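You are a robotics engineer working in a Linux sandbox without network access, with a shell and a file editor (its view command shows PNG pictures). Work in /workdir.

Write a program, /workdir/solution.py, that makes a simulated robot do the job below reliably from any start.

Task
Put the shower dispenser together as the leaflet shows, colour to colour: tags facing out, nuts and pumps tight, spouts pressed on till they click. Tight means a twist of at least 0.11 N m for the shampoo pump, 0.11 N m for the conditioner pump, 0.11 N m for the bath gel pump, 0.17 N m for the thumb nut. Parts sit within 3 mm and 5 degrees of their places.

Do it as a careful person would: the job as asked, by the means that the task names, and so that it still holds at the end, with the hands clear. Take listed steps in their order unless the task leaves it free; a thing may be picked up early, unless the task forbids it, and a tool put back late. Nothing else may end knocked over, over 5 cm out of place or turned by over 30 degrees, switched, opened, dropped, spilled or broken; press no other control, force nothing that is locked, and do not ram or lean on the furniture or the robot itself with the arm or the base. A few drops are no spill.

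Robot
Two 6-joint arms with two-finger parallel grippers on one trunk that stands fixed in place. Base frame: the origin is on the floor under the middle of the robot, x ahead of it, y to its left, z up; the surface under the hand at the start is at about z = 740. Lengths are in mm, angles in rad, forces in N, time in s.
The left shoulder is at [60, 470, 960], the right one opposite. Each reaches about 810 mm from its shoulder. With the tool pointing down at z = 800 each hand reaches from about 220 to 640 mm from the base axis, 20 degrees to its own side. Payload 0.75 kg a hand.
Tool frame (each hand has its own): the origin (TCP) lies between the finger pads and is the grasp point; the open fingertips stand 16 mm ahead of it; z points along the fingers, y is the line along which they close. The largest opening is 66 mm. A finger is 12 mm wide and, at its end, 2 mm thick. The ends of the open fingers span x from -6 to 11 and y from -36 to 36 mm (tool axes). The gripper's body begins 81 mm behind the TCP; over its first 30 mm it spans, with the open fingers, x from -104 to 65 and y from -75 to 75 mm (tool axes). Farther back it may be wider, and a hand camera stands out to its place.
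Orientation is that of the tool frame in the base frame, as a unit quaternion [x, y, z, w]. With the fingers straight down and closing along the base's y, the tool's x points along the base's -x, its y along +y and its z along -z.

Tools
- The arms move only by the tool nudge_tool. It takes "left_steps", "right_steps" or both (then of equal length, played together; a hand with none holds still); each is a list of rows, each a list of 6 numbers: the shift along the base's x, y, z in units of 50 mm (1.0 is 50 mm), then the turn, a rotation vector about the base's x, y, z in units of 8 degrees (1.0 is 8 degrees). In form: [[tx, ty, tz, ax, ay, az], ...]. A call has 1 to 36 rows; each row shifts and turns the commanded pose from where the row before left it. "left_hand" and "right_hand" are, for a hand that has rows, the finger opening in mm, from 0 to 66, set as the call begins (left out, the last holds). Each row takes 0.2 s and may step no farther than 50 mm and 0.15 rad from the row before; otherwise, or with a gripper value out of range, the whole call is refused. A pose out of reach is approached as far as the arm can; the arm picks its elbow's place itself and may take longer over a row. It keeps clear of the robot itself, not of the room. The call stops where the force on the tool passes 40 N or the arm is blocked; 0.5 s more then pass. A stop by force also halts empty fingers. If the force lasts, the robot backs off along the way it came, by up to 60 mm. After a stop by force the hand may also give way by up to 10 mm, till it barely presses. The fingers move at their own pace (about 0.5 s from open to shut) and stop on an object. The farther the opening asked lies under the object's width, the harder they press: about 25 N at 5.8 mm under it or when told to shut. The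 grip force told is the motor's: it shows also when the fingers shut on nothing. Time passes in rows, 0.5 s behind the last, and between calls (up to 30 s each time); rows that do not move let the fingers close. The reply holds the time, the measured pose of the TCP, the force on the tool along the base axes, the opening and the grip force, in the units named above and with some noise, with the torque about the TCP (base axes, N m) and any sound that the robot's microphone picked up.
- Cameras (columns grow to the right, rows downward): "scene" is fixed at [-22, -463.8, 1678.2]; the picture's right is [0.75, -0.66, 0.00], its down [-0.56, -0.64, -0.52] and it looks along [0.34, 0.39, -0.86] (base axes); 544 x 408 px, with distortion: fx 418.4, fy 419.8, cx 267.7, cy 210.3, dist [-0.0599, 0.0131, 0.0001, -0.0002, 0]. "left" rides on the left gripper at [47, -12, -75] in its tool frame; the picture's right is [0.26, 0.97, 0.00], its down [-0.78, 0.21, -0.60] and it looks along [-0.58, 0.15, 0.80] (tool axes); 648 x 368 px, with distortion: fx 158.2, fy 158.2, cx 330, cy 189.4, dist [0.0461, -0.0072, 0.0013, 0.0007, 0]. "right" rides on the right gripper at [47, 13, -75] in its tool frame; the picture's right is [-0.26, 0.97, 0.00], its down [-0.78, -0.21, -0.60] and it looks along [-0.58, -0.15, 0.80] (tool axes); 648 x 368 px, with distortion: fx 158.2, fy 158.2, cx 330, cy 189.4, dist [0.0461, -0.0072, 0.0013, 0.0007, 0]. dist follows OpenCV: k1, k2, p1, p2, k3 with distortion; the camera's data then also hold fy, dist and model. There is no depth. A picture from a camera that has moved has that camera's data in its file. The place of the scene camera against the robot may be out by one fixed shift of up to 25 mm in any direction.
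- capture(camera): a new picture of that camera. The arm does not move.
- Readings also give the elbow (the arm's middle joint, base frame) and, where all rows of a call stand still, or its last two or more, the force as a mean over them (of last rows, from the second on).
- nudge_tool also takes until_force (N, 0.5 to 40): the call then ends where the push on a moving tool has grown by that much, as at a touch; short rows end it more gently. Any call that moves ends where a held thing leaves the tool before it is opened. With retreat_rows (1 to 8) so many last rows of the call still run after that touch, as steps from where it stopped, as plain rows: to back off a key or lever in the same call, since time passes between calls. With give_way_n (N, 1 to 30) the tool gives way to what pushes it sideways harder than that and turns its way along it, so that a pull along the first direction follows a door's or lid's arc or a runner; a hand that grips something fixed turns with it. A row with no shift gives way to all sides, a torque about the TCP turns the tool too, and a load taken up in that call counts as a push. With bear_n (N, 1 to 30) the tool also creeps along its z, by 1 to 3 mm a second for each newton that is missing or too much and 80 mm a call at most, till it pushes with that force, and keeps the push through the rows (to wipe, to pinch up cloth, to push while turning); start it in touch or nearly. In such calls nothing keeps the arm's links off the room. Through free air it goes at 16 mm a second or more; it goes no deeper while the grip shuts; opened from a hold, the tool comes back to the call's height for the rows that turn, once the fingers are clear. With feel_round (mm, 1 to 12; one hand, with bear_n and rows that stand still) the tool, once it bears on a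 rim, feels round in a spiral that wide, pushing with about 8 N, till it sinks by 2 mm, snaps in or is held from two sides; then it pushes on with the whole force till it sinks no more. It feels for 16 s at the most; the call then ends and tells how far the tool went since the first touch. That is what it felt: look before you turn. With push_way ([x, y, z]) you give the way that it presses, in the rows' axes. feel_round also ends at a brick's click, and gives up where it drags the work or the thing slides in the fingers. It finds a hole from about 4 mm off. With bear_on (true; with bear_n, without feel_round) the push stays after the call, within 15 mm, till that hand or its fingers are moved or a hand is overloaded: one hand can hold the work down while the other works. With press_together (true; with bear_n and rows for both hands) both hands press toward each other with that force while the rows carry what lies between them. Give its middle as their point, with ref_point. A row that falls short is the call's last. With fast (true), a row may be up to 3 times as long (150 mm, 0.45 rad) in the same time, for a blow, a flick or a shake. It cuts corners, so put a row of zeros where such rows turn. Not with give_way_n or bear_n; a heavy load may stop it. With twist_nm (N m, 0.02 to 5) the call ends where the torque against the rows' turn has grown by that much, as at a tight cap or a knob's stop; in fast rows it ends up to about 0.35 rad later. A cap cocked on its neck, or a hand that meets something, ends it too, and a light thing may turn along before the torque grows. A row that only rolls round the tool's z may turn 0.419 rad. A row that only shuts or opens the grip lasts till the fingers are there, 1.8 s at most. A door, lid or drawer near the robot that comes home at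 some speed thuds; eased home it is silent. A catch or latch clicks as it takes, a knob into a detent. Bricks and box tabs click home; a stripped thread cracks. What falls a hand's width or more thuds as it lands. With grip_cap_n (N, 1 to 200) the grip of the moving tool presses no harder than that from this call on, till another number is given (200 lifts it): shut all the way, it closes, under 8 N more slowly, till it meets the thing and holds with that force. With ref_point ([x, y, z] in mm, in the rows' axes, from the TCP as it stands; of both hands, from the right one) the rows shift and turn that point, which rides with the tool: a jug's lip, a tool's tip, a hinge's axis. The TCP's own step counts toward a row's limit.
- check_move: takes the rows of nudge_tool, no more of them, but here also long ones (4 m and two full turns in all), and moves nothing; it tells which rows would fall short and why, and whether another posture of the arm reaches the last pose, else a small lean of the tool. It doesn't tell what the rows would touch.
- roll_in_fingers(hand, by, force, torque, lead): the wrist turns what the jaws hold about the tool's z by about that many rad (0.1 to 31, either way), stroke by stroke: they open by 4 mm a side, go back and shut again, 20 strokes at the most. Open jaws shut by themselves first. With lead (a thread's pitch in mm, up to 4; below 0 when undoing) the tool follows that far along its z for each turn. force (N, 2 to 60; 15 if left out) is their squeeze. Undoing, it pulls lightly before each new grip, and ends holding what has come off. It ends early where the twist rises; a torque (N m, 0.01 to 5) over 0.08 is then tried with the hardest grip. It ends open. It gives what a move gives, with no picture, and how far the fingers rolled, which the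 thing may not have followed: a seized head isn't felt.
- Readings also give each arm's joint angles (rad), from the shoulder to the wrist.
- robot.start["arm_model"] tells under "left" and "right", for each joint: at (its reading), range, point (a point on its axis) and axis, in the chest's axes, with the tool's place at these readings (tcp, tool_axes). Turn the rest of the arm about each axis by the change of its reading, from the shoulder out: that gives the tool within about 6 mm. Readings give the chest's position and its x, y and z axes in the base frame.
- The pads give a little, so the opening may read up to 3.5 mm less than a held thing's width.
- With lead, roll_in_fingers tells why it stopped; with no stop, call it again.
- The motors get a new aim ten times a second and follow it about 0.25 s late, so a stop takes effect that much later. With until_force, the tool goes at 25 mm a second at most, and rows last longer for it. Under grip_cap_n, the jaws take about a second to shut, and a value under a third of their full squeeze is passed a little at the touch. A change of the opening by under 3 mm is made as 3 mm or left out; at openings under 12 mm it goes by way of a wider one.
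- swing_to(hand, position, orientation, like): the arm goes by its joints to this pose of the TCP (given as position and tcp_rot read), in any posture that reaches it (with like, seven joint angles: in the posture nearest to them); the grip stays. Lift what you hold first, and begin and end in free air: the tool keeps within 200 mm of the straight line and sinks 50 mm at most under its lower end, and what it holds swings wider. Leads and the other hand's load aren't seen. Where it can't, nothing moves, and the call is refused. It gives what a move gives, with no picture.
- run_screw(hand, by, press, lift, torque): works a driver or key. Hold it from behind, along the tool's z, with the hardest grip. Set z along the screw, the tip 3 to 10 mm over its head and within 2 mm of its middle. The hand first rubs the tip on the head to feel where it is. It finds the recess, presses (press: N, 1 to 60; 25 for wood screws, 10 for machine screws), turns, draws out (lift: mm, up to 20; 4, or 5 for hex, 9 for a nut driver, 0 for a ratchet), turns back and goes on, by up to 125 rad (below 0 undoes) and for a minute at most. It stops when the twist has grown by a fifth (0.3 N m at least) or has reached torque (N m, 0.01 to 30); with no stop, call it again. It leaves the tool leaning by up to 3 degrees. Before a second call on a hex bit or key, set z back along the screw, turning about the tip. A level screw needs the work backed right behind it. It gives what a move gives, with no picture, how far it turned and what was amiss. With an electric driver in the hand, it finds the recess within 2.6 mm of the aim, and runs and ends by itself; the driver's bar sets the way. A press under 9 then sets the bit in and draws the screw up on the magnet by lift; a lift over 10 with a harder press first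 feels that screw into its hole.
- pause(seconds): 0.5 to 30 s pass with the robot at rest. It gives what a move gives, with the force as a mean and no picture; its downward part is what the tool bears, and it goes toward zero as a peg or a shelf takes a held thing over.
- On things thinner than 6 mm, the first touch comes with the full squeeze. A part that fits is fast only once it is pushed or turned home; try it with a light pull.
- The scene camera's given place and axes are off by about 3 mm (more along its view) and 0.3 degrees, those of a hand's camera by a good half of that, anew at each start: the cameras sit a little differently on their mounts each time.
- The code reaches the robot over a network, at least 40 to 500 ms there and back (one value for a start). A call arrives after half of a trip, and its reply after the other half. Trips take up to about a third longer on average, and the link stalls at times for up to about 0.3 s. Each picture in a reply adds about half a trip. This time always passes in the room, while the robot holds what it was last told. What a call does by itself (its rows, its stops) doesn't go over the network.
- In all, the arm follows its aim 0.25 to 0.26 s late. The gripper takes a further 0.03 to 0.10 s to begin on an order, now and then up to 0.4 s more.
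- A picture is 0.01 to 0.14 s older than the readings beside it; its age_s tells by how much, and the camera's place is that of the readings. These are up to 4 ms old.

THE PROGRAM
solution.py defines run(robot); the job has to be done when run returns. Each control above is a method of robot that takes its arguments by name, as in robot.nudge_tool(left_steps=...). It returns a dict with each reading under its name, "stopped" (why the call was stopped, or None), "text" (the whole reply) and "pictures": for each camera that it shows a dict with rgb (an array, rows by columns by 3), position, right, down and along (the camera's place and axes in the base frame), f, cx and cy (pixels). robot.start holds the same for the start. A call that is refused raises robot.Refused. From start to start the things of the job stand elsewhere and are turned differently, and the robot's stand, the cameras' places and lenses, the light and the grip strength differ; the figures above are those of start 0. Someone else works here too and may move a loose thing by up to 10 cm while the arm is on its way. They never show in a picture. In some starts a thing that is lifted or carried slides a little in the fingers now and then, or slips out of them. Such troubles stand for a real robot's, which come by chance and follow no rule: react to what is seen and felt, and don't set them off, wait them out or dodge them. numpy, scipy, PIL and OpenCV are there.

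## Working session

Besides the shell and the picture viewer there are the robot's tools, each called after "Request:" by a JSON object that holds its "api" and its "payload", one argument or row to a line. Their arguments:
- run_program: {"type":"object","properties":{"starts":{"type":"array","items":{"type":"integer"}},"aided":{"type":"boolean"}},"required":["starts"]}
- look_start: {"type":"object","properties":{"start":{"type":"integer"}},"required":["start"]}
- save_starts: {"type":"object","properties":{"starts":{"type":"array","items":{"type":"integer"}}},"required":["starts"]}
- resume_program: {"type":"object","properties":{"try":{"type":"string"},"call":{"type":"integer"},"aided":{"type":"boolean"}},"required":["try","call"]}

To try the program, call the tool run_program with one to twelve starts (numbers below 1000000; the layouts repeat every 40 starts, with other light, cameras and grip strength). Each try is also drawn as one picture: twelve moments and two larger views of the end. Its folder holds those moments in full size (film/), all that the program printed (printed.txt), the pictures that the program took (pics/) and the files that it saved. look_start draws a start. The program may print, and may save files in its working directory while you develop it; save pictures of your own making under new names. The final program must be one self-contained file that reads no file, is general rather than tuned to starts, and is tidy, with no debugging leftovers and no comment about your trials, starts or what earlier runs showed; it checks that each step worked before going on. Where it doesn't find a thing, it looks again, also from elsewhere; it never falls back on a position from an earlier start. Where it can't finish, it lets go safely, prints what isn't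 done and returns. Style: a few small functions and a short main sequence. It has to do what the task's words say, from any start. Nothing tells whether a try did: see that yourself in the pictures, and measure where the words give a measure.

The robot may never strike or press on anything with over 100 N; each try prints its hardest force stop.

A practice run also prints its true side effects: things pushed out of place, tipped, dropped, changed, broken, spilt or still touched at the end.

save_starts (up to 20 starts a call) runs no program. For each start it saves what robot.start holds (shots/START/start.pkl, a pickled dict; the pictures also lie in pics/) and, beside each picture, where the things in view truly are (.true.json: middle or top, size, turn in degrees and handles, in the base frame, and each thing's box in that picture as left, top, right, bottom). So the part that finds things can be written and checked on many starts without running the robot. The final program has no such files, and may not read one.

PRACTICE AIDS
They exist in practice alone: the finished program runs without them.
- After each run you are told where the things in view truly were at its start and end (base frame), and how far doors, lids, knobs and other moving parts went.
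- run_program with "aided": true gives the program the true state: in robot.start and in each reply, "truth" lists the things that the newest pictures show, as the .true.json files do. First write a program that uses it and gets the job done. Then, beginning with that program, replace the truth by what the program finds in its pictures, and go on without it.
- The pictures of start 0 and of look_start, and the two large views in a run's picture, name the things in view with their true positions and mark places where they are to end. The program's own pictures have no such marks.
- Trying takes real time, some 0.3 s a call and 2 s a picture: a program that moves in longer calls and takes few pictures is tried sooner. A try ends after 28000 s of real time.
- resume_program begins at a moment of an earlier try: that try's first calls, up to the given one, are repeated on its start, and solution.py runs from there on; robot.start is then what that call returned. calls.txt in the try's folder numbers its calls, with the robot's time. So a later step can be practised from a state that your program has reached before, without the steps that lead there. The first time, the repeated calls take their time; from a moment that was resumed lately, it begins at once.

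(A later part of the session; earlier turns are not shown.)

```bash
cd /workdir; cat src/g_job.py
```

```text
from f_bench import *  # DEV
from notes import compare, checkpoint  # DEV

# ---------------------------------------------------------------- close looks

INK = 0.045


def around(pose, reach):
    x, y = pose[:2, 3]
    return x - reach, x + reach, y - reach, y + reach


def locate(bench, picture, thing):
    """Bring the pose of a loose thing up to date from a close picture; it becomes None if the thing is gone."""
    view, old = bench.view(picture, thing), thing.pose
    fit = fit_on_table([view], thing, old, 5)
    for gain, rest in [(0, shift(*-old[:2, 3], -TABLE) @ old)] + [(0.2, rest) for rest in thing.rests]:
        if fit.share < 0.75:
            found = Finder([picture], [inv(view[1])], around(old, 24)).scan(thing, rest, 3)
            fits = [fit_on_table([view], thing, grounded(thing, pose, bench.known()), 5) for _, pose in found]
            fit = max((other for other in fits if other.count > 24 and other.worth() > fit.worth() + gain), key=Fit.worth, default=fit)
    note('locate', thing.name, fit.share, fit.count, gap(old, fit.pose) / UNITS, compare(bench, thing, fit.pose))  # DEV
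    unmoved = thing.model.material[0] in BAY and norm(gap(old, fit.pose) * [1, 1, 1, 40, 40, 40]) < 3.5
    if fit.share > (0.25 if unmoved else 0.5):
        thing.last_seen, thing.pose = old, thing.turned_like(fit.pose, old)
    else:
        thing.lose()
        find_things(bench, [picture], [thing], around(old, 130))


def look_round(bench, thing, spot):
    """Look from low down and from up to three sides for a thing that is still missing."""
    arm = min(bench.arms, key=lambda arm: norm(spot[:3, 3] - SHOULDER[arm.side]))
    way, pictures = bearing(arm, spot[:, 3]), []
    for aside in (0, 0.8, -0.8):
        if thing.pose is None:
            eye = np.r_[spot[:2, 3], TABLE] + apply(turn(2, way + aside), (-60, 0, 175))
            pictures += look_from(bench, stances(arm, eye, way + aside) + stances(arm, eye + 70 * UP, way + aside))
            find_things(bench, pictures, [thing] * (len(pictures) > 1), around(spot, 170))


def search(bench, thing):
    """Look for a thing round where it was last seen, then all over the table, then from lower down, then under the pumps."""
    if thing.last_seen is not None:
        look_round(bench, thing, thing.last_seen)
        if thing.pose is None:
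            take_stock(bench)
    for x, y in product((300, 550), (-400, -150, 150, 400)):
        look_round(bench, thing, on_table(x, y, 0))
    for pump, spot in [(part, part.pose) for part in bench.loose_parts() if isinstance(part, Pump)]:
        if thing.pose is None and isinstance(thing, Nut):
            with suppress(OutOfReach):
                move_aside(bench, pump)
                look_round(bench, thing, spot)
    if thing.pose is None:
        raise Trouble(f"the {thing.name} is not to be seen")


def ink(picture, pose, low, high):
    """How dark the darkest line is between two heights on the front of a tag at a pose in the camera's frame."""
    face = np.stack(np.meshgrid(np.arange(-14, 15), -2, np.arange(low - 7, high + 8), indexing="ij"), -1)[:, 0]
    rows = sample(picture.rgb, picture.pixels(apply(pose, face))).mean(0) + 7
    light, colour = np.log(rows.sum(1)), np.ptp(rows, axis=1) / rows.max(1)
    bare = light * (colour > 0.65 * np.median(colour))
    return max(min(bare[k - 7:k].max(), bare[k:k + 8].max()) - light[k] for k in range(7, len(light) - 7))


def read_tag(bench, tag):
    """Find out which face of a tag bears the print, looking first at the likelier one, and flip its pose to suit."""
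    front = np.array([-1, 0, 0]) if tag.last_seen is None else -tag.pose[:3, 1]
    tag.pose = max((tag.pose @ spin for spin in spins(2)), key=lambda pose: -pose[:3, 1] @ (front + 2 * UP))
    for side in (-1, 1):
        for picture in look_at(bench, apply(tag.pose, tag.model.centre), side * tag.pose[:3, 1]):
            locate(bench, picture, tag)
            if tag.pose is None:
                return
            frame, lying = inv(bench.calibration.camera(picture)), abs(tag.pose[2, 1]) > 0.7
            facing = [tag.pose @ flip for flip in tag.flips if inv(frame @ tag.pose @ flip)[1, 3] < 0]
            pose = max(facing, key=lambda pose: pose[2, 2] * (not lying) + ink(picture, frame @ pose, 25, 29) - ink(picture, frame @ pose, 5, 9))
            note('ink', side, ink(picture, frame @ pose, 14, 22))  # DEV
            printed = ink(picture, frame @ pose, 14, 22) > INK
            if printed or lying:
                tag.pose = pose if printed else pose @ turn(2, np.pi)
                return


def study_grip(bench, arm, turned=0.07):
    """Measure how the held thing sits in the fingers, in which a spout may have turned by that angle; gives the picture."""
    picture, thing, hand = arm.look(), arm.held, inv(bench.calibration.mount(arm))
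    old = arm.in_hand  # DEV
    if isinstance(thing, (Nut, Spout)):
        spread = [2, 0.4, 0.7, 0.03, 0] if isinstance(thing, Nut) else [2, 0.4, 2, 0.15, turned]
        arm.in_hand = fit_by_contrast(picture, hand, thing.model, arm.in_hand, spread)
    else:
        arm.in_hand = fit_by_edges((picture, hand, bench.view(picture)[2]), thing, arm.in_hand)
    note('in hand', thing.name, six_of(inv(PADS) @ arm.in_hand @ inv(old) @ PADS) / UNITS)  # DEV
    picture.screens.append((thing.model, hand @ arm.in_hand))
    return picture


def tag_shown(tag, picture, frame, screens):
    """Whether a view, not edge on, shows a tag's colour ending where it should, and print on its front alone."""
    pose = frame @ tag.pose
    side, (inside, outside) = unit(inv(pose)[:3, 3])[1], colour_across(picture, tag.model, pose, screens, 2.5)
    ends = (inside > 0.4 * np.percentile(inside, 80)) & (inside > 1.6 * outside + 10)
    printed = ink(picture, pose @ turn(2, np.pi * (side > 0)), 14, 22) > INK
    note('seat', tag.name, ends.mean(), len(ends), side, printed)  # DEV
    return abs(side) > 0.3 and ends.mean() > 0.7 and printed == (side < 0)


def seat_shown(bench, picture, part):
    """How surely a picture shows a part where it has been put: 0, 1 or 2."""
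    watch_holder(bench, picture)
    view, spread = bench.view(picture, part), np.array([1.5, 1.5, 1, 0.02, 0.02, 0.04]) * (1 + part.thread / 6)
    if isinstance(part, Tag):
        return 2 * tag_shown(part, *view)
    fit = max((Fit([view], part.model, shift(z=z) @ part.pose, spread) for z in {0, part.thread}), key=Fit.worth)
    miss = six_of(inv(part.pose) @ part.turned_like(fit.pose, part.pose))
    note('seat', part.name, fit.share, fit.count, miss / UNITS, compare(bench, part, part.pose))  # DEV
    near = norm(miss[:3]) < 4.5 + 1.3 * part.thread and norm(miss[3:]) < (6 + part.thread) * DEG
    return near * sum(fit.share > part.faint + more for more in (0, 0.15))


def check_seat(bench, part):
    """Make sure by one clear picture or two faint ones that a part sits where it has been put."""
    point, back, sure = apply(part.pose, part.model.points[0]), bench.holder.pose[:3, 1], 0
    close = (picture for normal in (-back, UP, back) for picture in look_at(bench, point, normal))
    for picture in chain([arm.look() for arm in bench.arms if not arm.parked], close):
        sure += seat_shown(bench, picture, part)
        if sure > 1:
            return
    part.lose()
    raise Trouble(f"the {part.name} does not sit right")


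def spout_angle(bench, spout):
    """By what angle a seated spout is turned from the front, as far as that can be seen."""
    for picture in look_at(bench, apply(spout.pose, spout.model.centre), UP):
        check_holder(bench, picture)
        goal = bench.calibration.holder() @ spout.place
        return gap(goal, fit_by_contrast(picture, bench.view(picture)[1], spout.model, goal, [1.5, 1.5, 0.7, 0, 0.15]))[5]
    return 0.0


def tipped(degrees):
    return shift(z=7) @ turn(0, degrees * DEG) @ shift(z=-7)


def tag_lean(bench, tag):
    """By how many degrees a seated tag leans forward, as far as that can be seen."""
    for picture in look_at(bench, apply(tag.pose, (0, -10, 33)), UP):
        check_holder(bench, picture)
        _, frame, screens = bench.view(picture, tag)
        steps = {lean: np.subtract(*colour_across(picture, tag.model, frame @ tag.pose @ tipped(lean), screens, 1.2)) for lean in range(-8, 9)}
        note('lean', tag.name, inv(frame @ tag.pose)[:3, 3], np.array([s.mean() for s in steps.values()]).round(), compare(bench, tag, tag.pose))  # DEV
        return max(sorted(steps, key=abs), key=lambda lean: steps[lean].mean())
    return 0


# ---------------------------------------------------------------- handling


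def above(hold):
    return hold.arm.joints(shift(*hold.way) @ hold.pose @ hold.grip)


def choose(bench, thing, plan):
    """The first of the ways to move a thing, as plan(room, holds) gives them, for which the arm finds its routes."""
    room = bench.room(thing)
    holds = [Hold(0, arm, inv(arm.in_hand), arm.opening + 1.5) for arm in bench.arms if arm.held is thing]
    options = list(plan(room, holds or list(takes(room, fresh_holds(bench.arms, thing), thing, thing.pose))))
    for tries, put in product((0, 400), options):
        arm, start = put.arm, put.arm.q if holds else above(put.then)
        if route(room, arm, start, above(put), put.width, thing, inv(put.grip), tries):
            if holds or route(bench.room(), arm, arm.q, start, min(66, put.width + WIDE), tries=tries):
                note('chose', thing.name, arm.side, put.cost, put.width, put.pose[:3, 3], leaning(put.pose @ put.grip) / 1.2 / DEG, tries)  # DEV
                return put
    raise OutOfReach(f"no hand can move the {thing.name}")


def approach(bench, thing, plan):
    """Bring a hand over a thing till a close picture shows it there; gives how to take it and where to put it."""
    for _ in range(5):
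        if thing.pose is None:
            search(bench, thing)
        if isinstance(thing, Tag):
            read_tag(bench, thing)
        elif take_cost(bench.arms, bench.room(thing).poses, thing) > AWKWARD:
            for picture in look_at(bench, apply(thing.pose, thing.model.centre), UP):
                locate(bench, picture, thing)
        if thing.pose is None:
            continue
        lay_bare(bench, thing)
        put = choose(bench, thing, plan)
        thing.tried += (put,)
        travel(bench, put.arm, above(put.then), min(66, put.width + WIDE))
        locate(bench, put.arm.look(), thing)
        for hold in takes(bench.room(thing), [put.then], thing, thing.pose) if thing.pose is not None else ():
            if norm(gap(hold.pose @ hold.grip, put.then.pose @ put.grip) * [1, 1, 1, 50, 50, 50]) < 12:
                return hold, put
    raise Trouble(f"the {thing.name} does not stay where it is seen")


def grasp(hold, flat=False):
    """Come down and shut the fingers; on a flat thing, only once they touch what it lies on."""
    arm, tool = hold.arm, hold.pose @ hold.grip
    arm.go(shift(*hold.way * 0.7) @ tool)
    arm.go(shift(*unit(hold.way) * 3) @ tool, 15)
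    arm.settle(tool, 1.0)
    if flat:
        sink(arm, tool, -5)
    arm.jaws(0)
    note('grasp', hold.width, arm.opening, arm.grip, six_of(inv(tool) @ arm.tool()) / UNITS)  # DEV
    if not max(0.8, hold.width - 4.5) < arm.opening < hold.width + 3:
        raise Trouble("the fingers did not shut as they should")


def pick_up(bench, thing, hold):
    arm = hold.arm
    grasp(hold, thing.top(thing.pose) - thing.bottom(thing.pose) < 8 and thing.top(thing.pose) < TABLE + 15)
    x, _, z = (inv(arm.tool()) @ hold.pose @ hold.grip)[:3, 3]
    arm.hold(thing, shift(x, 0, z) @ inv(hold.grip))
    thing.pose = None
    arm.go(shift(*hold.way) @ hold.pose @ hold.grip, 12)
    study_grip(bench, arm, 0.15)


def height_over(arm, tool):
    return (arm.tool() @ PADS - tool @ PADS)[2, 3]


def sink(arm, tool, floor):
    """Lower the held part step by step, till it is down to a height over a pose or sinks no more; gives its height."""
    before, height = np.inf, height_over(arm, tool)
    while floor < height < before - 1:
        arm.go(shift(z=height - 3) @ tool, 3, 2)
        before, height = height, height_over(arm, tool)
    note('sink', gap(tool, arm.tool()) / UNITS)  # DEV
    return height


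def gauge(arm, tool, ledge):
    """Touch the stud with the nut off its middle; gives the tool pose that this shows to be right.

    A nut that touches much too soon has slid away from the camera, which a picture hardly shows.
    """
    beside = shift(*6 * tool[:2, 1]) @ tool
    arm.go(shift(z=ledge + 9) @ beside, 15)
    arm.settle(shift(z=ledge + 8) @ beside)
    arm.go(shift(z=ledge + 2) @ beside, 3, 0)
    early = sink(arm, beside, ledge - 9) - ledge
    if abs(early) > 8:
        raise Trouble(f"the {arm.held.name} does not meet its stud")
    arm.go(shift(z=ledge + early + 7) @ beside, 5)
    sight = unit((tool @ arm.in_hand - tool @ arm.mount)[:3, 3])
    return shift(*sight[:2] * max(0, early - 1.5) / min(sight[2], -0.7), early) @ tool


def pass_ledge(arm, tool, ledge):
    """Lower the held part into an opening, feeling round for it if the part catches."""
    part, floor = arm.held, max(0, ledge - 30)
    arm.go(shift(z=ledge + 6) @ tool, 15)
    arm.settle(shift(z=ledge + 5.5) @ tool, 0.7)
    arm.go(shift(z=ledge - 2) @ tool, 3, 0)
    height, drift = sink(arm, tool, floor - 5), np.zeros(2)
    for size, rock in ((0.7, 0), (1, 0.7), (1.3, 2.5), (0.7, 1.5), (1.7, 0), (0, 0)):
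        if not -4 < height < ledge + 15:
            break
        if height < floor + part.proud and (floor or norm(gap(tool, arm.tool())[:2]) < 7):
            return
        if size:
            drift = np.clip(drift + gap(tool, arm.tool())[:2] / 2, -3.5, 3.5)
            arm.rake(shift(*-drift, height - 0.5) @ tool, size * part.feel, rock / part.model.corners[:, 0].max())
            dropped = height_over(arm, tool) < height - 1.5
            note('raked', size, gap(tool, arm.tool()) / UNITS)  # DEV
            height = sink(arm, shift(*gap(tool, arm.tool())[:2] if dropped else -drift) @ tool, floor - 5)
    if not (isinstance(part, Pump) and -4 < height < ledge + 7 < 20):
        raise Trouble(f"the {part.name} does not go in")


def press_home(bench, arm, goal):
    """Turn a spout to the front and press till it clicks; from then on it must not be twisted, or its pump comes loose."""
    for _ in range(3):
        pose = arm.tool() @ arm.in_hand
        angle = gap(pose, goal)[5]
        note('yaw', angle / DEG, compare(bench, arm.held, pose))  # DEV
        if abs(angle) < 1.2 * DEG:
            break
        arm.go(pose @ turn(2, angle) @ inv(arm.in_hand), 5, 1.5)
        study_grip(bench, arm, 0.02)
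    tool = shift(z=-2) @ arm.tool()
    for push in (9, 13, 17, 22, 28):
        if "snap" not in arm.sounds:
            arm.follow(arm.path([tool] * 2), -push * UP)
            note('press', push, gap(tool, arm.tool()) / UNITS, arm.reply[arm.side + '_wrist_force'], arm.sounds)  # DEV
    arm.follow([arm.q], -3 * UP)
    if "snap" not in arm.sounds:
< truncated lines 299-334 >
...n_hand)
    travel(bench, arm, arm.joints(shift(*way_up(arm.held, spot, inv(arm.in_hand))) @ tool))
    arm.go(shift(z=7) @ tool, 15)
    arm.go(shift(z=-2) @ tool, 3, 2)
    note('set down', gap(tool, arm.tool()) / UNITS)  # DEV
    release(arm)


def adjust(bench, part, change):
    """Take hold of a seated part again, if a hand can, and move it a little in its own frame."""
    for hold in islice(takes(bench.room(part), usual_holds(bench.arms, part), part, part.pose), 1):
        arm = hold.arm
        travel(bench, arm, above(hold), hold.width + WIDE)
        grasp(hold)
        arm.go(part.pose @ change @ inv(part.pose) @ arm.tool(), 5, 1)
        arm.jaws(hold.width + NARROW)
        arm.go(shift(*hold.way) @ arm.tool(), 15)


def point_spout(bench, spout):
    """Turn a spout that has ended askew to the front. Against its pump's thread only the play of the refill may be used."""
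    angle = spout_angle(bench, spout)
    note('spout angle', angle / DEG, compare(bench, spout, spout.pose))  # DEV
    if abs(angle) > 4.2 * DEG:
        adjust(bench, spout, turn(2, np.clip(-0.65 * angle, -7 * DEG, 3.5 * DEG)))
        note('spout angle', spout_angle(bench, spout) / DEG, compare(bench, spout, spout.pose))  # DEV


def right_tag(bench, tag):
    """Stand a tag upright again if the work has shaken it into leaning in its clip."""
    for _ in range(3):
        lean = tag_lean(bench, tag)
        if abs(lean) < 4:
            return
        adjust(bench, tag, tipped(-4 * np.sign(lean)))


def stroke(arm, axis, grip, first, last, part, slowly):
    """Grip a part anew and turn it, fast while it is far from the thread's end; tells whether the twist stopped it."""
    arm.swing(axis, grip, arm.angle_round(axis, grip, first, last), first, 0.4)
    arm.settle(axis @ turn(2, first) @ grip, 1.8)
    arm.jaws(0)
    if abs(arm.opening + 1 - part.hold[1]) > 3.5:
        part.missed += 1
        if part.missed % 2 == 0:
            part.lose()
        raise Moved(f"the {part.name} is not between the fingers")
    span, step = (0.9, 0.04) if slowly else (first - last, 0.4) if part.turned + first - last < part.whole_turn() - 1.2 else (5, 0.14)
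    try:
        arm.swing(shift(z=-1.5) @ axis, grip, first, max(last, first - span), step, twist_nm=part.twists[slowly])
    except Stopped:
        if "torque" not in arm.reply["stopped"]:
            raise
    turned, tight = first - arm.angle_round(axis, grip, first, last), bool(arm.reply["stopped"])
    note('stroke', turned, tight, arm.opening, gap(axis @ turn(2, first - turned) @ grip, arm.tool())[:5] / UNITS[:5], arm.reply[arm.side + '_moment'], arm.sounds)  # DEV
    part.turned += max(turned, 0.1)
    arm.jaws(part.hold[1] + NARROW)
    return tight


def screw_tight(bench, part):
    """Run a part down its thread till the twist grows, then tighten it slowly."""
    worth, *choice = best_stroke(bench.room(part), bench.arms, part, bench.calibration.holder() @ part.place)
    if not worth:
        raise OutOfReach(f"no hand can turn the {part.name}")
    arm, grip, first, last = choice
    note('screw', arm.side, leaning(grip) / 1.2 / DEG, first - last)  # DEV
    travel(bench, arm, arm.joints(shift(z=40) @ bench.calibration.holder() @ part.place @ turn(2, first) @ grip), part.hold[1] + NARROW)
    check_holder(bench, arm.look())
    arm.go(shift(z=part.thread) @ bench.calibration.holder() @ part.place @ turn(2, first) @ grip, 12)
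    strokes = stops = 0
    while stops < 2 or stops < 5 and part.turned < part.whole_turn() - 2:
        part.seat = shift(z=0.6 * part.thread * max(0, 1 - part.turned / part.whole_turn())) @ part.place
        tight = stroke(arm, bench.calibration.holder() @ part.seat, grip, first, last, part, stops > 0)
        strokes, stops = strokes + 1, (stops + 1) * tight
        if part.turned > 1.3 * part.whole_turn() + 8:
            part.turned = 0.0
            raise Trouble(f"the {part.name} does not get tight")
        if strokes % 3 == 0:
            check_holder(bench, arm.look(), 1.5)
    note('screwed', part.turned / 2 / np.pi, compare(bench, part, bench.calibration.holder() @ part.place))  # DEV
    part.seat = part.place
    arm.go(shift(z=45) @ arm.tool(), 15)


def fetch(bench, part, plan):
    """Get a part into a hand; gives where to put it."""
    if any(arm.held is part for arm in bench.arms):
        return choose(bench, part, plan)
    hold, put = approach(bench, part, plan)
    pick_up(bench, part, hold)
    return put


def bring(bench, part):
    """Take a part to its place on the holder: by way of the table if it is far, or would not go in as it is held."""
    def goal():
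        return bench.calibration.holder() @ part.place @ shift(z=part.thread)

    if any(arm.held is part and arm.tries > (not isinstance(part, Nut)) for arm in bench.arms):
        with suppress(OutOfReach):
            move_aside(bench, part)
    for _ in range(4):
        put = fetch(bench, part, lambda room, holds: transfers(room, bench.arms, holds, part, goal()))
        if norm(gap(put.pose, goal())[:3]) < 1:
            return put_in(bench, put.arm, put.pose)
        put_down(bench, put.arm, put.pose)
    raise Trouble(f"the {part.name} cannot be brought to its place")


# ---------------------------------------------------------------- making room


def move_aside(bench, part, way=()):
    """Put a part where it is easy to take and not in the holder's way."""
    def plan(room, holds):
        later = Room(room.poses + [(Dispenser, pose) for pose in (bench.holder.pose, *way[::-3])], room.edge)
        return set_downs(later, holds, part, usual_holds(bench.arms, part), (380, 0.8 * SHOULDER[holds[0].arm.side][1])) if holds else []

    put = fetch(bench, part, plan)
    put_down(bench, put.arm, put.pose)


def drag(bench, thing, hold, way):
    """Slide the holder or the pump stand over the table, pulling as hard as it takes."""
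    arm, pull = hold.arm, np.zeros(3)
    note('drag', thing.name, arm.side, hold.grip[:3, 3], gap(way[0], way[-1]) / UNITS)  # DEV
    travel(bench, arm, above(hold), min(66, hold.width + WIDE))
    if thing is bench.holder:
        check_holder(bench, arm.look())
    grasp(hold)
    for pose in way[1:] + way[-1:] * 4:
        if norm(gap(arm.tool(), way[-1] @ hold.grip)[:2]) > 4:
            arm.follow(arm.path(line(arm.tool(), pose @ hold.grip, 6)), pull)
            pull += 0.12 * gap(arm.tool(), pose @ hold.grip)[:3] * [1, 1, 0]
            pull *= min(1, 14 / norm(pull))
            note('pull', pull, gap(arm.tool(), pose @ hold.grip) / UNITS)  # DEV
    arm.relax()
    arm.hold(thing, inv(hold.grip))
    release(arm)
    if thing is bench.holder:
        bench.calibration.loosen_holder(0, thing.pose)
        find_holder_again(bench)


def pull_holder(bench, hold, way):
    for part in in_the_way(bench.loose_parts(), way):
        move_aside(bench, part, way)
    drag(bench, bench.holder, hold, way)


def blockers(bench, part):
    """The things that have to make way before a part can be taken."""
    others = sorted(bench.known(part), key=lambda thing: (isinstance(thing, (Holder, PumpStand)), norm(gap(thing.pose, part.pose)[:2])))[::-1]
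    if take_cost(bench.arms, bench.room(part).poses, part) < AWKWARD:
        return []
    movable = [thing for thing in others if isinstance(thing, PumpStand) or thing in bench.loose_parts() or (thing,) == bench.built()]
    stay, found = [(thing, thing.pose) for thing in others if thing not in movable], []
    limit = max(AWKWARD, take_cost(bench.arms, stay, part) + 6)
    for thing in movable:
        if norm(gap(thing.pose, part.pose)[:2]) > 300 or take_cost(bench.arms, [*stay, (thing, thing.pose)], part) < limit:
            stay.append((thing, thing.pose))
        else:
            found.append(thing)
    return found[::-1]


def clear_away(bench, thing, part):
    """Move a thing that keeps the hands from a part."""
    if thing is bench.stand:
        thing.first_pose = thing.pose if thing.first_pose is None else thing.first_pose
        for _, hold, way in stand_shifts(bench.room(), bench.arms, thing, part)[:1]:
            drag(bench, thing, hold, way)
    elif thing is bench.holder:
        fixed = [(other, other.pose) for other in bench.known() if isinstance(other, Fixture)]
        options = islice(pulls(bench.room(), bench.arms, thing, bench.loose_parts()), 40)
        options = [(cost + take_cost(bench.arms, [*fixed, (thing, way[-1])], part), hold, way) for cost, hold, way in options if not in_the_way([part], way)]
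        for _, hold, way in sorted(options, key=itemgetter(0))[:1]:
            pull_holder(bench, hold, way)
    else:
        move_aside(bench, thing)


def lay_bare(bench, part):
    """Move away whatever keeps the hands from a part, as far as that can be done."""
    bench.waiting.append(part)
    for thing in blockers(bench, part):
        note('blocked', part.name, 'by', thing.name)  # DEV
        if thing not in bench.waiting:
            with suppress(OutOfReach):
                clear_away(bench, thing, part)
    bench.waiting.pop()


def draw_near(bench, parts):
    """Draw the holder to where the places of some parts are within easy reach."""
    for _ in range(4):
        best = next(pulls(bench.room(), bench.arms, bench.holder, parts), [np.inf])
        note('remoteness', remoteness(bench.holder.pose, parts), best[0])  # DEV
        if best[0] > remoteness(bench.holder.pose, parts):
            return
        pull_holder(bench, *best[1:])


def make_room(bench):
    """Draw the holder within easy reach, and fetch the parts that lie on it or that it would hide once it is full."""
    if bench.built() != (bench.holder,): return  # DEV
    draw_near(bench, bench.loose_parts())
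    for part in bench.loose_parts():
        later = [(thing, thing.pose) for thing in bench.known() if isinstance(thing, Fixture) and not isinstance(thing, PumpStand)]
        hidden = isinstance(part, (Nut, Pump, Spout)) and take_cost(bench.arms, [*later, (Dispenser, bench.holder.pose)], part) > AWKWARD
        if hidden or in_the_way([part], [bench.holder.pose]):
            note('early', part.name, hidden)  # DEV
            with suppress(OutOfReach):
                move_aside(bench, part)


def put_stand_back(bench):
    stand, first = bench.stand, bench.stand.first_pose
    if first is not None and norm(gap(stand.pose, first)[:2]) > 38:
        near = [pose for pose in line(stand.pose, first, 8) if norm(gap(pose, first)[:2]) < 36]
        for hold, way in slides(bench.room(), bench.arms, stand, near[::-1]):
            return drag(bench, stand, hold, way)
        raise OutOfReach("no hand can put the pump stand back")


# ---------------------------------------------------------------- the job


def back_off(bench):
    """After a trouble: note what has left the fingers, and take the working hand out, upward or along the fingers."""
    for arm in bench.arms:
        if not arm.parked:
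            if arm.held is not None and ("left the tool" in str(arm.reply["stopped"]) or arm.opening < max(0.8, arm.held_width - 8)):
                arm.held.last_seen = arm.tool() @ arm.in_hand
                arm.hold(None)
            if arm.held is None:
                arm.jaws(min(66, arm.opening + NARROW))
            room, tool = bench.room(), arm.tool()
            rise = (45 if arm.held is None else max(arm.held.ledges) + 25) - max(0, tool[2, 3] - TABLE - 150)
            paths = [arm.path([shift(*way * k) @ tool for k in np.arange(0, max(1, rise), 8)]) for way in (UP, 0.2 * UP - tool[:3, 2])]
            free = [min(room.clearance(arm, q, arm.opening) for q in path[len(path) // 2:]) for path in paths]
            arm.follow(paths[int(free[0] < min(2, free[1]))])


def recover(bench, part=None):
    """After a trouble, get back to where work on a part can begin anew."""
    bench.waiting.clear()
    back_off(bench)
    if isinstance(bench.trouble, Moved):
        find_holder_again(bench)
    for other in chain(*bench.steps):
        if other.pose is None and other.last_seen is not None and other not in (part, *(arm.held for arm in bench.arms)):
            look_round(bench, other, other.last_seen)
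    for arm in bench.arms:
        if arm.held not in (None, part):
            move_aside(bench, arm.held)
    if isinstance(bench.trouble, OutOfReach) and part in bench.known():
        with suppress(OutOfReach):
            draw_near(bench, [part])
    if isinstance(bench.trouble, OutOfReach) and part in bench.loose_parts():
        for other in [other for other in bench.loose_parts() if other is not part and abs(other.pose[1, 3]) < 180][:2]:
            with suppress(OutOfReach):
                move_aside(bench, other)
        part.lose()
    bench.trouble = None


def persist(bench, work, *what, attempts=8):
    """Do a piece of work, and after a trouble try it again from where things stand."""
    for _ in range(attempts):
        try:
            if bench.trouble:
                recover(bench, *what)
            return work(bench, *what)
        except Trouble as trouble:
            note('TROUBLE', trouble)  # DEV
            bench.trouble = trouble
            checkpoint(bench, None)  # DEV
    raise bench.trouble


def install(bench, part):
    if part.seat is None:
        bring(bench, part)
    if isinstance(part, Spout):
        point_spout(bench, part)
    elif not isinstance(part, Nut):
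        check_seat(bench, part)
    if part.thread:
        screw_tight(bench, part)
    part.done = True


def next_part(bench, step):
    """Of a step's parts that are left, one that lies free and belongs farthest from the hand on its side."""
    def urgency(part):
        if part.pose is None:
            return 0
        shoulder = SHOULDER["left" if part.pose[1, 3] > 0 else "right"]
        return norm((bench.holder.pose @ part.place)[:3, 3] - shoulder) - 200 * covered(bench.room(part).poses, part)
    return max((part for part in step if not part.done), key=urgency, default=None)


def assemble(bench):
    checkpoint(bench, bench.holder)  # DEV
    with suppress(Trouble):
        for part in chain(*bench.steps):
            if part.pose is None:
                persist(bench, search, part, attempts=2)
    with suppress(Trouble):
        persist(bench, make_room)
    for step in bench.steps:
        while part := next_part(bench, step):
            checkpoint(bench, part)  # DEV
            persist(bench, install, part)
    for tag in bench.steps[0]:
        checkpoint(bench, tag)  # DEV
        persist(bench, right_tag, tag)


def run(robot):
    bench = Bench(robot)
    try:
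        persist(bench, get_bearings, attempts=3)
        assemble(bench)
    except Trouble as trouble:
        print(f"Stopped: {trouble}. Not done:", ", ".join(part.name for part in chain(*bench.steps) if not part.done))
    for tidy_up in (put_stand_back, park):
        try:
            persist(bench, tidy_up)
        except Trouble as trouble:
            print(f"Not tidied up: {trouble}.")
```

```bash
cd /workdir; cat src/exp.py; ls runs/054_start138 | head -80; tail -5 runs/054_start138/calls.txt
```

```text
import g_job,pickle,os,notes,json
from g_job import *
def run(robot):
    cfg=json.load(open('/workdir/src/cfg.json'))
    if cfg.get('hook'): __import__(cfg['hook'])
    if robot.start['time']>1:
        bench,H=pickle.load(open(cfg['ck'],'rb'));bench.robot=robot;notes.STATE['n']=int(cfg['ck'].split('_')[-1][:-4])
        if H is not None: notes.STATE['H']=H
        for a in bench.arms: a.robot=robot
        g_job.Bench=lambda robot:bench;g_job.get_bearings=lambda bench:None
    g_job.run(robot)
calls.txt
ck_103.pkl
ck_132.pkl
ck_179.pkl
ck_206.pkl
ck_231.pkl
ck_257.pkl
ck_296.pkl
ck_386.pkl
ck_454.pkl
ck_53.pkl
ck_539.pkl
ck_600.pkl
ck_660.pkl
ck_74.pkl
ck_755.pkl
ck_798.pkl
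film
film.png
log.pkl
notes.txt
pics
printed.txt
solution.py
tk_686.pkl
tk_706.pkl
tk_735.pkl
831 1471.5 s nudge_tool
832 1472.8 s nudge_tool
833 1478.5 s nudge_tool
834 1478.6 s capture
835 1482.7 s nudge_tool
```

```bash
cd /workdir; sed -n 295,340p src/g_job.py; cat src/ed.py; echo '{"ck":"/workdir/runs/054_start138/ck_798.pkl"}' > src/cfg.json; cd src; python3 -c "import g_job"; sed -n 795,800p ../runs/054_start138/calls.txt
```

```text
            arm.follow(arm.path([tool] * 2), -push * UP)
            note('press', push, gap(tool, arm.tool()) / UNITS, arm.reply[arm.side + '_wrist_force'], arm.sounds)  # DEV
    arm.follow([arm.q], -3 * UP)
    if "snap" not in arm.sounds:
        raise Trouble(f"the {arm.held.name} does not click")


def release(arm):
    thing, rise = arm.held, way_up(arm.held, arm.tool() @ arm.in_hand, inv(arm.in_hand))
    thing.pose = arm.tool() @ arm.in_hand
    arm.hold(None)
    arm.jaws(min(66, arm.opening + 1.5 + NARROW))
    arm.go(shift(*rise) @ arm.tool(), 15)


def put_in(bench, arm, goal):
    """Put the held part on the holder and let go of it once it is down."""
    part, seat = arm.held, inv(bench.calibration.holder()) @ goal
    travel(bench, arm, arm.joints(shift(*way_up(part, goal, inv(arm.in_hand), part.ledges)) @ goal @ inv(arm.in_hand)))
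    check_holder(bench, study_grip(bench, arm))
    note('hover', compare(bench, part, arm.tool() @ arm.in_hand))  # DEV
    goal, arm.sounds = bench.calibration.holder() @ seat, ""
    arm.tries += 1
    for ledge in part.ledges:
        tool = goal @ inv(arm.in_hand)
        pass_ledge(arm, gauge(arm, tool, ledge) if isinstance(part, Nut) else tool, ledge)
        study_grip(bench, arm, 0.035)
        note('passed', tilt_of(arm.tool() @ arm.in_hand) / DEG, compare(bench, part, arm.tool() @ arm.in_hand))  # DEV
        if tilt_of(arm.tool() @ arm.in_hand) > 16 * DEG:
            raise Trouble(f"the {part.name} has tipped over in the fingers")
    if isinstance(part, Spout):
        press_home(bench, arm, goal)
    part.seat, part.turned = seat, 0.0
    release(arm)
    note('placed', compare(bench, part, bench.calibration.holder() @ seat))  # DEV


def put_down(bench, arm, spot):
    """Set the held thing down on the table."""
    tool = shift(z=-SET_DOWN) @ spot @ inv(arm.in_hand)
    travel(bench, arm, arm.joints(shift(*way_up(arm.held, spot, inv(arm.in_hand))) @ tool))
    arm.go(shift(z=7) @ tool, 15)
    arm.go(shift(z=-2) @ tool, 3, 2)
    note('set down', gap(tool, arm.tool()) / UNITS)  # DEV
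    release(arm)

def sub(f,a,b):
    s=open(f).read();assert a in s,(f,a);open(f,'w').write(s.replace(a,b))
def between(f,a,b,new):
    s=open(f).read();i=s.index(a);j=s.index(b,i+1) if b else len(s);open(f,'w').write(s[:i]+new+s[j:])
795 1410.8 s nudge_tool
796 1412.2 s nudge_tool
797 1413.4 s nudge_tool
798 1413.5 s capture
799 1419.0 s nudge_tool
800 1419.0 s capture
```

Request:
{"api": "resume_program", "payload": {
  "try": "054_start138",
  "call": 798,
  "aided": true
}}

```text
start 138: the program ran to its end; ended at 1712 s after 127 calls; force stops 0; side effects: none; picture: runs/055_start138/film.png
truly, at the start (base frame, mm): dispenser holder middle [467.0, 97.0, 809.0], turned -81.0 degrees; shampoo refill middle [510.0, 404.0, 809.0], turned 139.0 degrees; shampoo tag middle [304.0, 519.0, 762.0], turned -89.0 degrees; conditioner refill middle [336.0, 249.0, 809.0], turned 91.0 degrees; conditioner tag middle [305.0, 363.0, 762.0], turned -89.0 degrees; bath gel refill middle [423.0, 459.0, 809.0], turned 49.0 degrees; bath gel tag middle [304.0, 441.0, 762.0], turned -89.0 degrees; lock plate middle [212.0, 308.0, 755.0], turned -93.0 degrees; shampoo pump middle [361.0, -325.0, 751.0], turned 104.0 degrees; shampoo spout middle [348.0, -107.0, 750.0], turned -154.0 degrees; conditioner pump middle [426.0, -165.0, 751.0], turned 166.0 degrees; conditioner spout middle [203.0, -192.0, 750.0], turned -117.0 degrees; bath gel pump middle [248.0, -2.0, 751.0], turned -174.0 degrees; bath gel spout middle [318.0, 54.0, 750.0], turned 11.0 degrees; thumb nut middle [288.0, 186.0, 746.0], turned -153.0 degrees; thumb nut middle [252.0, 81.0, 746.0], turned 153.0 degrees
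truly, at the end (base frame, mm): dispenser holder middle [447.0, 226.0, 809.0], turned -81.0 degrees; shampoo refill middle [440.0, 301.0, 817.0], turned 99.0 degrees; shampoo tag middle [389.0, 294.0, 765.0], turned -80.0 degrees; conditioner refill middle [451.0, 227.0, 817.0], turned 9.0 degrees; conditioner tag middle [402.0, 218.0, 765.0], turned -81.0 degrees; bath gel refill middle [464.0, 153.0, 817.0], turned 9.0 degrees; bath gel tag middle [414.0, 145.0, 765.0], turned -81.0 degrees; lock plate middle [452.0, 228.0, 864.0], turned -81.0 degrees; shampoo pump middle [440.0, 301.0, 835.0], turned 105.0 degrees; shampoo spout middle [427.0, 298.0, 908.0], turned -79.0 degrees; conditioner pump middle [451.0, 227.0, 835.0], turned 93.0 degrees; conditioner spout middle [439.0, 225.0, 908.0], turned -80.0 degrees; bath gel pump middle [464.0, 153.0, 835.0], turned 80.0 degrees; bath gel spout middle [452.0, 151.0, 908.0], turned -80.0 degrees; thumb nut middle [473.0, 101.0, 873.0], turned -145.0 degrees; thumb nut middle [431.0, 354.0, 873.0], turned 101.0 degrees
```

```bash
cd /workdir; tail -40 runs/055_start138/notes.txt | cut -c1-330
```

```text
[857 t1554 p4] grasp 24 22.40 33.90 [ 0.51  0.51 -0.09 -0.11 -0.04  0.28]
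[859 t1556 p5] in hand bath gel spout [ 0.74  0.08  1.55 -0.04 -3.47  1.29]
[861 t1562 p6] in hand bath gel spout [-0.9  -0.17 -0.32 -0.    5.85  0.22]
[861 t1562 p6] learn 0.73 618 before [ 0.19 -0.32 -0.15 -0.2   0.03 -0.02] holder [448.61 231.1  -79.89] chi 1
[861 t1562 p6] hover TRUE [-0.6  2.7  2.1] yaw 1 tilt 3
[866 t1568 p6] settle 3 [ 0.55 -0.02  1.33 -0.18 -0.08 -0.06]
[868 t1570 p6] sink [ 0.67  0.9   7.87  0.02 -0.06  0.03]
[869 t1577 p6] raked 0.70 [ 2.99 -0.88  8.08 -0.05  0.17  0.11]
[870 t1578 p6] sink [ 1.01  0.35  7.77 -0.08 -0.33  0.09]
[871 t1585 p6] raked 1 [ 3.21 -3.28  7.98 -0.04  0.03 -0.22]
[872 t1586 p6] sink [ 1.15  0.01  8.17 -0.09 -0.46 -0.2 ]
[873 t1593 p6] raked 1.30 [ 0.72 -3.63  1.88  0.19  0.66 -0.26]
[875 t1596 p6] sink [ 1.71  0.71 -0.73 -0.06 -0.31 -0.18]
[876 t1596 p7] in hand bath gel spout [ 0.67 -0.05  1.04 -0.   -4.37 -0.03]
[876 t1596 p7] passed 4.08 TRUE [-0.2  2.1  3. ] yaw 1 tilt 2
[876 t1596 p7] yaw 0.20 TRUE [-0.2  2.1  3. ] yaw 1 tilt 2
[877 t1597 p7] press 9 [ 0.36 -1.15  1.51 -0.1  -0.08  0.05] [0.3, -1.3, 16.7] 
[878 t1598 p7] press 13 [-0.64 -0.27  0.21 -0.04  0.   -0.06] [5.2, -6.4, 10.6] snap
[881 t1602 p7] placed TRUE [-0.1  1.2  0. ] yaw 1 tilt 0
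[883 t1608 p8] learn 0.74 769 before [-0.63  0.26  0.47  0.35 -0.    0.17] holder [448.85 230.82 -79.97] chi 3
[883 t1608 p8] spout angle 1.18 TRUE [-0.1  1.2  0. ] yaw 1 tilt 0
[883 t1608 p8] ===== shampoo tag real 1436
[885 t1611 p9] learn 0.65 520 before [-0.07  0.41  0.27  0.56  0.04  0.03] holder [448.93 230.8  -79.96] chi 1
[885 t1611 p9] lean shampoo tag [ -5.52 -98.82 169.36] [22. 25. 28. 36. 38. 40. 39. 38. 35. 32. 28. 22. 16. 11.  6.  2. -3.] TRUE [-1.2 -0.3  0. ] yaw 1 tilt 0
[885 t1611 p9] ===== conditioner tag real 1444
[887 t1617 p10] learn 0.64 568 before [-0.03  0.26 -0.12  0.11  0.04 -0.02] holder [448.83 230.82 -79.94] chi 0
[887 t1617 p10] lean conditioner tag [  -7.56 -100.41  174.38] [22. 24. 28. 30. 36. 41. 50. 57. 63. 72. 80. 84. 85. 82. 78. 70. 58.] TRUE [-0.4 -1.2  0. ] yaw 0 tilt 6
[894 t1636 p10] settle 3 [-1.91  0.26 -1.64  0.15  0.47 -0.13]
[895 t1638 p10] grasp 50 48.60 33.00 [ 2.72  0.87 -0.18 -0.16  0.34 -0.21]
[900 t1649 p11] learn 0.65 577 before [-0.08  0.27  0.05 -0.02  0.04  0.01] holder [448.69 230.79 -79.93] chi 0
[900 t1649 p11] lean conditioner tag [  -6.63 -102.8   174.61] [58. 64. 80. 82. 84. 83. 79. 74. 68. 60. 52. 43. 33. 27. 20. 15.  9.] TRUE [0.9 0.6 0. ] yaw 0 tilt 0
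[907 t1668 p11] settle 3 [-0.5   0.25 -0.3   0.    0.21 -0.16]
[908 t1670 p11] grasp 50 48.80 32.90 [ 0.65  0.68 -0.47 -0.02  0.14 -0.27]
[913 t1682 p12] learn 0.69 591 before [ 0.02 -0.   -0.14 -0.06  0.05 -0.  ] holder [448.64 230.86 -79.93] chi 0
[913 t1682 p12] lean conditioner tag [  -4.47 -102.7   176.34] [61. 67. 83. 86. 87. 86. 81. 76. 69. 62. 52. 43. 35. 26. 20. 13. 10.] TRUE [0.9 0.6 0. ] yaw 0 tilt 0
[918 t1694 p12] settle 2 [ 0.17 -0.12 -0.05  0.19  0.18 -0.36]
[919 t1696 p12] grasp 50 48.80 33.30 [ 0.5   1.21 -1.18 -0.47  0.09 -0.33]
[922 t1700 p12] ===== bath gel tag real 1515
[924 t1708 p13] learn 0.73 679 before [ 0.11 -0.02  0.58  0.25 -0.04  0.05] holder [448.78 230.86 -79.95] chi 1
[924 t1708 p13] lean bath gel tag [  -4.51 -102.28  176.1 ] [ 71.  78.  98. 105. 111. 115. 115. 112. 105.  96.  85.  75.  62.  51.  43.  35.  26.] TRUE [-0.2  1.   0. ] yaw 0 tilt 0
```

```bash
cd /workdir/src; cat t_tl3.py; cat t_tt.py; cat f_bench.py
```

```text
from t_lo import *
notes.STATE['f']=open('/tmp/x.txt','w')
for d in sorted(glob.glob('/workdir/runs/05[04]_start*')+glob.glob('/workdir/runs/046_start*')):
    f=max(glob.glob(d+'/ck_*.pkl'),key=lambda f:int(f.split('_')[-1][:-4]));b,H=pickle.load(open(f,'rb'))
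    for t in chain(*b.steps): t.seat=t.place
    o=[]
    for t in b.steps[0]:
        room=b.room(t);h=next(takes(room,usual_holds(b.arms,t),t,t.pose),None)
        o.append('none' if h is None else f'{h.arm.side[0]} {h.cost:.0f} w{h.width} l{leaning(h.pose@h.grip)/1.2/DEG:.0f}')
    print(d[-3:],(b.calibration.x[48:]/[1,1,DEG]).round(),o)
from data import *
import glob,sys,re
for d in sorted(sum((glob.glob(f'/workdir/runs/0{r}_start*/log.pkl') for r in sys.argv[1:]),[])):
    run,s=d.split('/')[-2].split('_start');L=notes.load(run,s);N=open(d.replace('log.pkl','notes.txt')).read().split('\n');pl={};part=''
    for l in N:
        if '=====' in l: part=l.split('===== ')[1].split(' real')[0]
        if 'placed' in l and 'tag' in part: pl[part]=int(l[1:].split()[0])
    for name,n0 in pl.items():
        seq=[]
        for l in L[n0-4:]:
            for t in tl(l['r'].get('truth')):
                if t['name']==name and (not seq or seq[-1][1]!=t['tilt']): seq.append((l['n']-n0,t['tilt']))
        if any(t>2 for n,t in seq if n>=0) or seq[-1][1]>2: print(run,s,name,n0,seq[:9],seq[-1])
from e_plan import *  # DEV

# ---------------------------------------------------------------- what is where

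PRODUCT = {"green": "shampoo", "pink": "conditioner", "yellow": "bath gel"}
MIDDLE_OF_TABLE, NEAR_SIDE = (180, 750, -400, 400), (100, 450, -600, 600)
HOLDER_VIEWS = ((50, 15, 0, 0), (30, 10, 55, 0), (90, 30, 45, 45), (70, 30, 0, 0), (30, 10, -55, 0), (90, 30, -45, -45))
TABLE_VIEWS = ((270, 130), (420, 130), (560, 150), (570, 450), (420, 450), (260, 450))


class Bench:
    """The two arms and all that is known of the things on the table."""

    def __init__(self, robot):
        def three(kind, y, z):
            return [kind(f"{PRODUCT[colour]} {kind.__name__.lower()}", shift(x, y, z), colour) for colour, x in BAY.items()]
        self.robot, self.calibration, self.waiting, self.edge, self.trouble = robot, Calibration(), [], 0.0, None
        self.arms = [Arm(robot, side, self.calibration) for side in SHOULDER]
        self.holder, self.plate = Holder("holder", np.eye(4)), Plate("lock plate", shift(0, ROW, 121.5))
        self.stand, self.plate_rest = PumpStand("pump stand"), PlateRest("plate rest")
        tags, refills, pumps, spouts = three(Tag, CLIP, 8), three(Refill, ROW, 8), three(Pump, ROW, 132), three(Spout, ROW, 158)
        nuts = [Nut("thumb nut", shift(x, ROW, 127.5)) for x in (-POST, POST)]
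        self.steps = [tags, refills, [self.plate], nuts, pumps, spouts]
        self.things = [self.holder, Leaflet("leaflet"), Roll("roll"), self.stand, self.plate, self.plate_rest,
                       TagStand("tag stand"), *refills, *pumps, *spouts, *tags, *nuts]

    def known(self, *but):
        """The things whose poses are known; those that sit on the holder go with it."""
        for thing in self.things:
            if thing.seat is not None:
                thing.pose = self.calibration.holder() @ thing.seat
        return [thing for thing in self.things if thing.pose is not None and thing not in but]

    def built(self):
        return self.holder, *(thing for thing in self.things if thing.done)

    def room(self, *but):
        return Room([(thing, thing.pose) for thing in self.known(*but)], self.edge)

    def loose_parts(self):
        return [thing for thing in self.known() if thing.place is not None and thing.seat is None]

    def view(self, picture, *but):
        """A picture as a view of the base frame, with all that may hide a thing in it."""
        frame = inv(self.calibration.camera(picture))
        return picture, frame, picture.screens + [(thing.model, frame @ thing.pose) for thing in self.known(*but)]


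def move(bench, arm, q, opening=None):
    """Take an arm, with what it holds, to some joint readings. The fingers move on the way if they have room for it."""
    room, wanted = bench.room(), opening if opening and arm.held is None else arm.opening
    widths = sorted({wanted, arm.opening}, key=lambda width: -min(8, room.clearance(arm, arm.q, width)) - 2 * (width == wanted))
    for tries, width in product((0, 2000), widths) if q is not None else ():
        path = route(room, arm, arm.q, q, width, arm.held, arm.in_hand, tries)
        if path:
            arm.parked = False
            arm.follow(path, opening=None if width == arm.opening else width)
            if width != wanted:
                arm.jaws(wanted)
            return
    raise Trouble(f"the {arm.side} arm finds no clear way")


def park(bench, but=None):
    for arm in bench.arms:
        if not arm.parked and arm is not but:
            move(bench, arm, home(arm))
            arm.parked = True


def travel(bench, arm, q, opening=None):
    """Move an arm once the other has made way."""
    park(bench, arm)
    move(bench, arm, q, opening)


def bearing(arm, point):
    return np.arctan2(*(point[:2] - SHOULDER[arm.side][:2])[::-1])


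def look_from(bench, places, opening=14):
    """A picture from the first of some (arm, tool pose) that can be got to: a list of one, or of none."""
    room = bench.room()
    for arm, tool in places:
        q = arm.joints(tool, [0.1, 0.1, 0.1, 0.1, 0.15, 0.1])
        if q is not None and room.clearance(arm, q, opening) > 15 and route(room, arm, arm.q, q, opening, arm.held, arm.in_hand):
            travel(bench, arm, q, opening)
            return [arm.look()]
    return []


def stances(arm, spot, yaw, lean=0, aside=0.0):
    """Poses of a hand at a spot, leaning out more and more."""
    return [(arm, shift(*spot) @ tool_down(yaw, lean * DEG, bearing(arm, spot) + aside)) for lean in range(lean, 66, 8)]


def look_at(bench, point, normal):
    """A close picture of a point, from the side that a normal tells, with nothing in between."""
    places = [(arm, shift(*point) @ tool_down(yaw * DEG, lean * DEG, bearing(arm, point)) @ shift(0.66 * far, 0, -far))
              for arm, far, yaw, lean in product(bench.arms, (65, 110, 170), range(0, 360, 20), (0, 15, 30, 45, 60))]
    sights = np.array([apply(tool, arm.mount[:3, 3]) - point for arm, tool in places])
    costs = norm(sights, axis=1) / 40 - 12 * np.minimum(unit(sights) @ normal, 0.65) + sights[:, 0] / 200
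    costs += [leaning(tool) + arm.parked + norm(point - SHOULDER[arm.side]) / 100 for arm, tool in places]
    for thing in bench.known():
        depth, _ = thing.model.cast(apply(inv(thing.pose), point), unit(sights) @ thing.pose[:3, :3])
        costs += 8 * (depth > 30) * (depth < norm(sights, axis=1))
    return look_from(bench, [places[k] for k in np.argsort(costs)], 66)


@lru_cache(1)
def joined(things):
    """One model of the holder and the parts on it."""
    return Model([(material, apply(thing.place, corners)) for thing in things for material, corners in thing.model.pieces], 2.5)


def fit_holder(bench, view, guesses, reaches=(10, 8, 6, 4, 3, 2)):
    """The holder's pose in the camera's frame, from the best of some guesses in the base frame."""
    picture, frame, screens = view
    fits = [Fit([(picture, np.eye(4), screens)], joined(bench.built()), frame @ guess, [10] * 3 + [0.06] * 3, reaches) for guess in guesses]
    return max(fits, key=Fit.worth)


def sight_holder(bench, picture, camera):
    """Where one picture shows the holder: a list of one pose, or of none.

    It looks much the same one bay to either side, so that is tried too.
    """
    found, view = Finder([picture], [camera], MIDDLE_OF_TABLE).scan(bench.holder, np.eye(4), 2), (picture, inv(camera), None)
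    guesses = [pose @ spin @ shift(y=y) for (_, pose), spin, y in product(found, spins(2), (-12, 0, 12))]
    if bench.holder.seat is not None:
        guesses += [bench.calibration.holder() @ shift(x, y) for x, y in product((-22, 0, 22), repeat=2)]
    fit = fit_holder(bench, view, guesses)
    fit = fit_holder(bench, view, [camera @ fit.pose @ shift(x) for x in BAY.values()])
    note('sight holder', fit.share, fit.count, six_of(camera @ fit.pose) / UNITS)  # DEV
    return [camera @ fit.pose] if fit.share > 0.6 and fit.count > 80 else []


def watch_holder(bench, picture, anywhere=False):
    """Refine the calibration by a picture of the holder. Tells whether it was there; None if too little of it is in view."""
    calibration, view = bench.calibration, bench.view(picture, *bench.built())
    guesses = sight_holder(bench, picture, calibration.camera(picture)) if anywhere else [calibration.holder()]
    if not guesses:
        return False
    fit = fit_holder(bench, view, guesses, (6, 4, 3, 2))
    if fit.share < 0.68:
        wide = fit_holder(bench, view, guesses + [guesses[0] @ shift(*12 * spin[:2, 0]) for spin in spins(4)])
        fit = wide if wide.worth() > max(0.48, fit.worth() + 0.1) else fit
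    if fit.worth() < 0.4:
        note('holder unseen', fit.share, fit.count, fit.shown)  # DEV
        return False if fit.shown > 100 and fit.share < 0.33 else None
    calibration.loosen_joints(picture.arm.side)
    calibration.learn(lambda x: inv(calibration.camera(picture, x)) @ calibration.holder(x), fit)
    return True


def find_holder_again(bench):
    """Look where the holder has got to."""
    for normal in (UP, *-np.eye(3)[:2], np.eye(3)[1]):
        for picture in look_at(bench, apply(bench.calibration.holder(), (0, -40, 130)), normal):
            bench.calibration.loosen_holder(20)
            if watch_holder(bench, picture, True) or watch_holder(bench, picture):
                return
    raise Trouble("the holder is not to be seen")


def check_holder(bench, picture, crept=0.5):
    before = bench.calibration.holder()
    bench.calibration.loosen_holder(crept)
    if watch_holder(bench, picture) is False or norm(gap(before, bench.calibration.holder())[:2]) > 15:
        raise Moved("the holder is not where it was")


def watch_fingers(bench, picture):
    """Refine the camera's place on the hand by how it shows the fingers."""
    def expected(x=None):
        return inv(bench.calibration.mount(picture.arm, x))
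    model = picture.screens[0][0]
    bench.calibration.learn(expected, Fit([(picture, np.eye(4), [])], model, expected(), [1.5] * 3 + [0.003] * 3, (10, 6, 4, 3, 2)))
    picture.screens = [(model, expected())]


def calibrate(bench, arm):
    """Look at the holder from several sides, to learn where the hand truly is."""
    good = 0
    for back, lean, yaw, aside in HOLDER_VIEWS * 2:
        centre = bench.calibration.holder()[:3, 3]
        way, beyond = bearing(arm, centre), max(0, norm((centre - SHOULDER[arm.side])[:2]) - 670)
        spot = centre + apply(turn(2, way) @ shift(-beyond) @ turn(2, aside * DEG), (-back, 0, 200))
        for picture in look_from(bench, stances(arm, spot, way + yaw * DEG, lean, aside * DEG), 66 if good % 3 else 30):
            watch_fingers(bench, picture)
            good += bool(good and watch_holder(bench, picture) or watch_holder(bench, picture, True))
        if good == len(HOLDER_VIEWS):
            return
    if good < 3:
        raise Trouble(f"the {arm.side} camera does not show the holder")


def table_views(bench, arm):
    out = np.sign(SHOULDER[arm.side][1])
    for x, y in TABLE_VIEWS:
        yield from look_from(bench, stances(arm, np.array([x, y * out, 980]), -15 * DEG * out))


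def find_holder(bench, picture):
    """Find roughly where the holder stands, by the scene camera's picture or else by the hands' cameras."""
    for view in chain([picture], *(table_views(bench, arm) for arm in bench.arms)):
        for pose in sight_holder(bench, view, view.given):
            bench.holder.seat = np.eye(4)
            return bench.calibration.loosen_holder(30, pose)
    raise Trouble("the holder is not to be seen")


def find_things(bench, pictures, things, area):
    """Look for some things in pictures: first the plain cases, lying the usual way, then the others."""
    finder = Finder(pictures, [bench.calibration.camera(picture) for picture in pictures], area)
    for thing in bench.known():
        finder.rule_out(thing)
    for (least, ways), thing in product([(0.62, 1), (0.7, None), (0.44, None), (0.25, None)][:4 if len(pictures) > 2 else 2], things):
        if thing.pose is None and least == 0.44 and thing.last_seen is not None and thing.model.material[0] in BAY:
            thing.pose = finder.find_propped(thing, bench.known())
        if thing.pose is None:
            thing.pose = finder.find(thing, thing.rests[:ways], bench.known(), least)
            if thing.pose is not None:
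                note('found', thing.name, finder.last, six_of(thing.pose) / UNITS)  # DEV
                finder.rule_out(thing)


def take_stock(bench):
    """Look over the whole table for everything that is not on the holder."""
    pictures = [picture for arm in bench.arms[::-1] for picture in table_views(bench, arm)]
    loose = [thing for thing in bench.things if thing.seat is None and thing is not bench.plate_rest]
    for thing in loose:
        thing.pose = thing.pose if isinstance(thing, Fixture) else None
    bench.edge = Finder(pictures, list(map(bench.calibration.camera, pictures)), NEAR_SIDE).table_edge()
    note('edge', bench.edge)  # DEV
    find_things(bench, pictures, loose, (bench.edge - 15, 920, -635, 650))


def get_bearings(bench):
    park(bench)
    find_holder(bench, Picture(bench.robot.capture(camera="scene")["pictures"]["scene"]))
    for arm in bench.arms:
        calibrate(bench, arm)
    take_stock(bench)
    if bench.plate.pose is not None:
        bench.plate_rest.pose = bench.plate.pose @ inv(Plate.rests[0])
```

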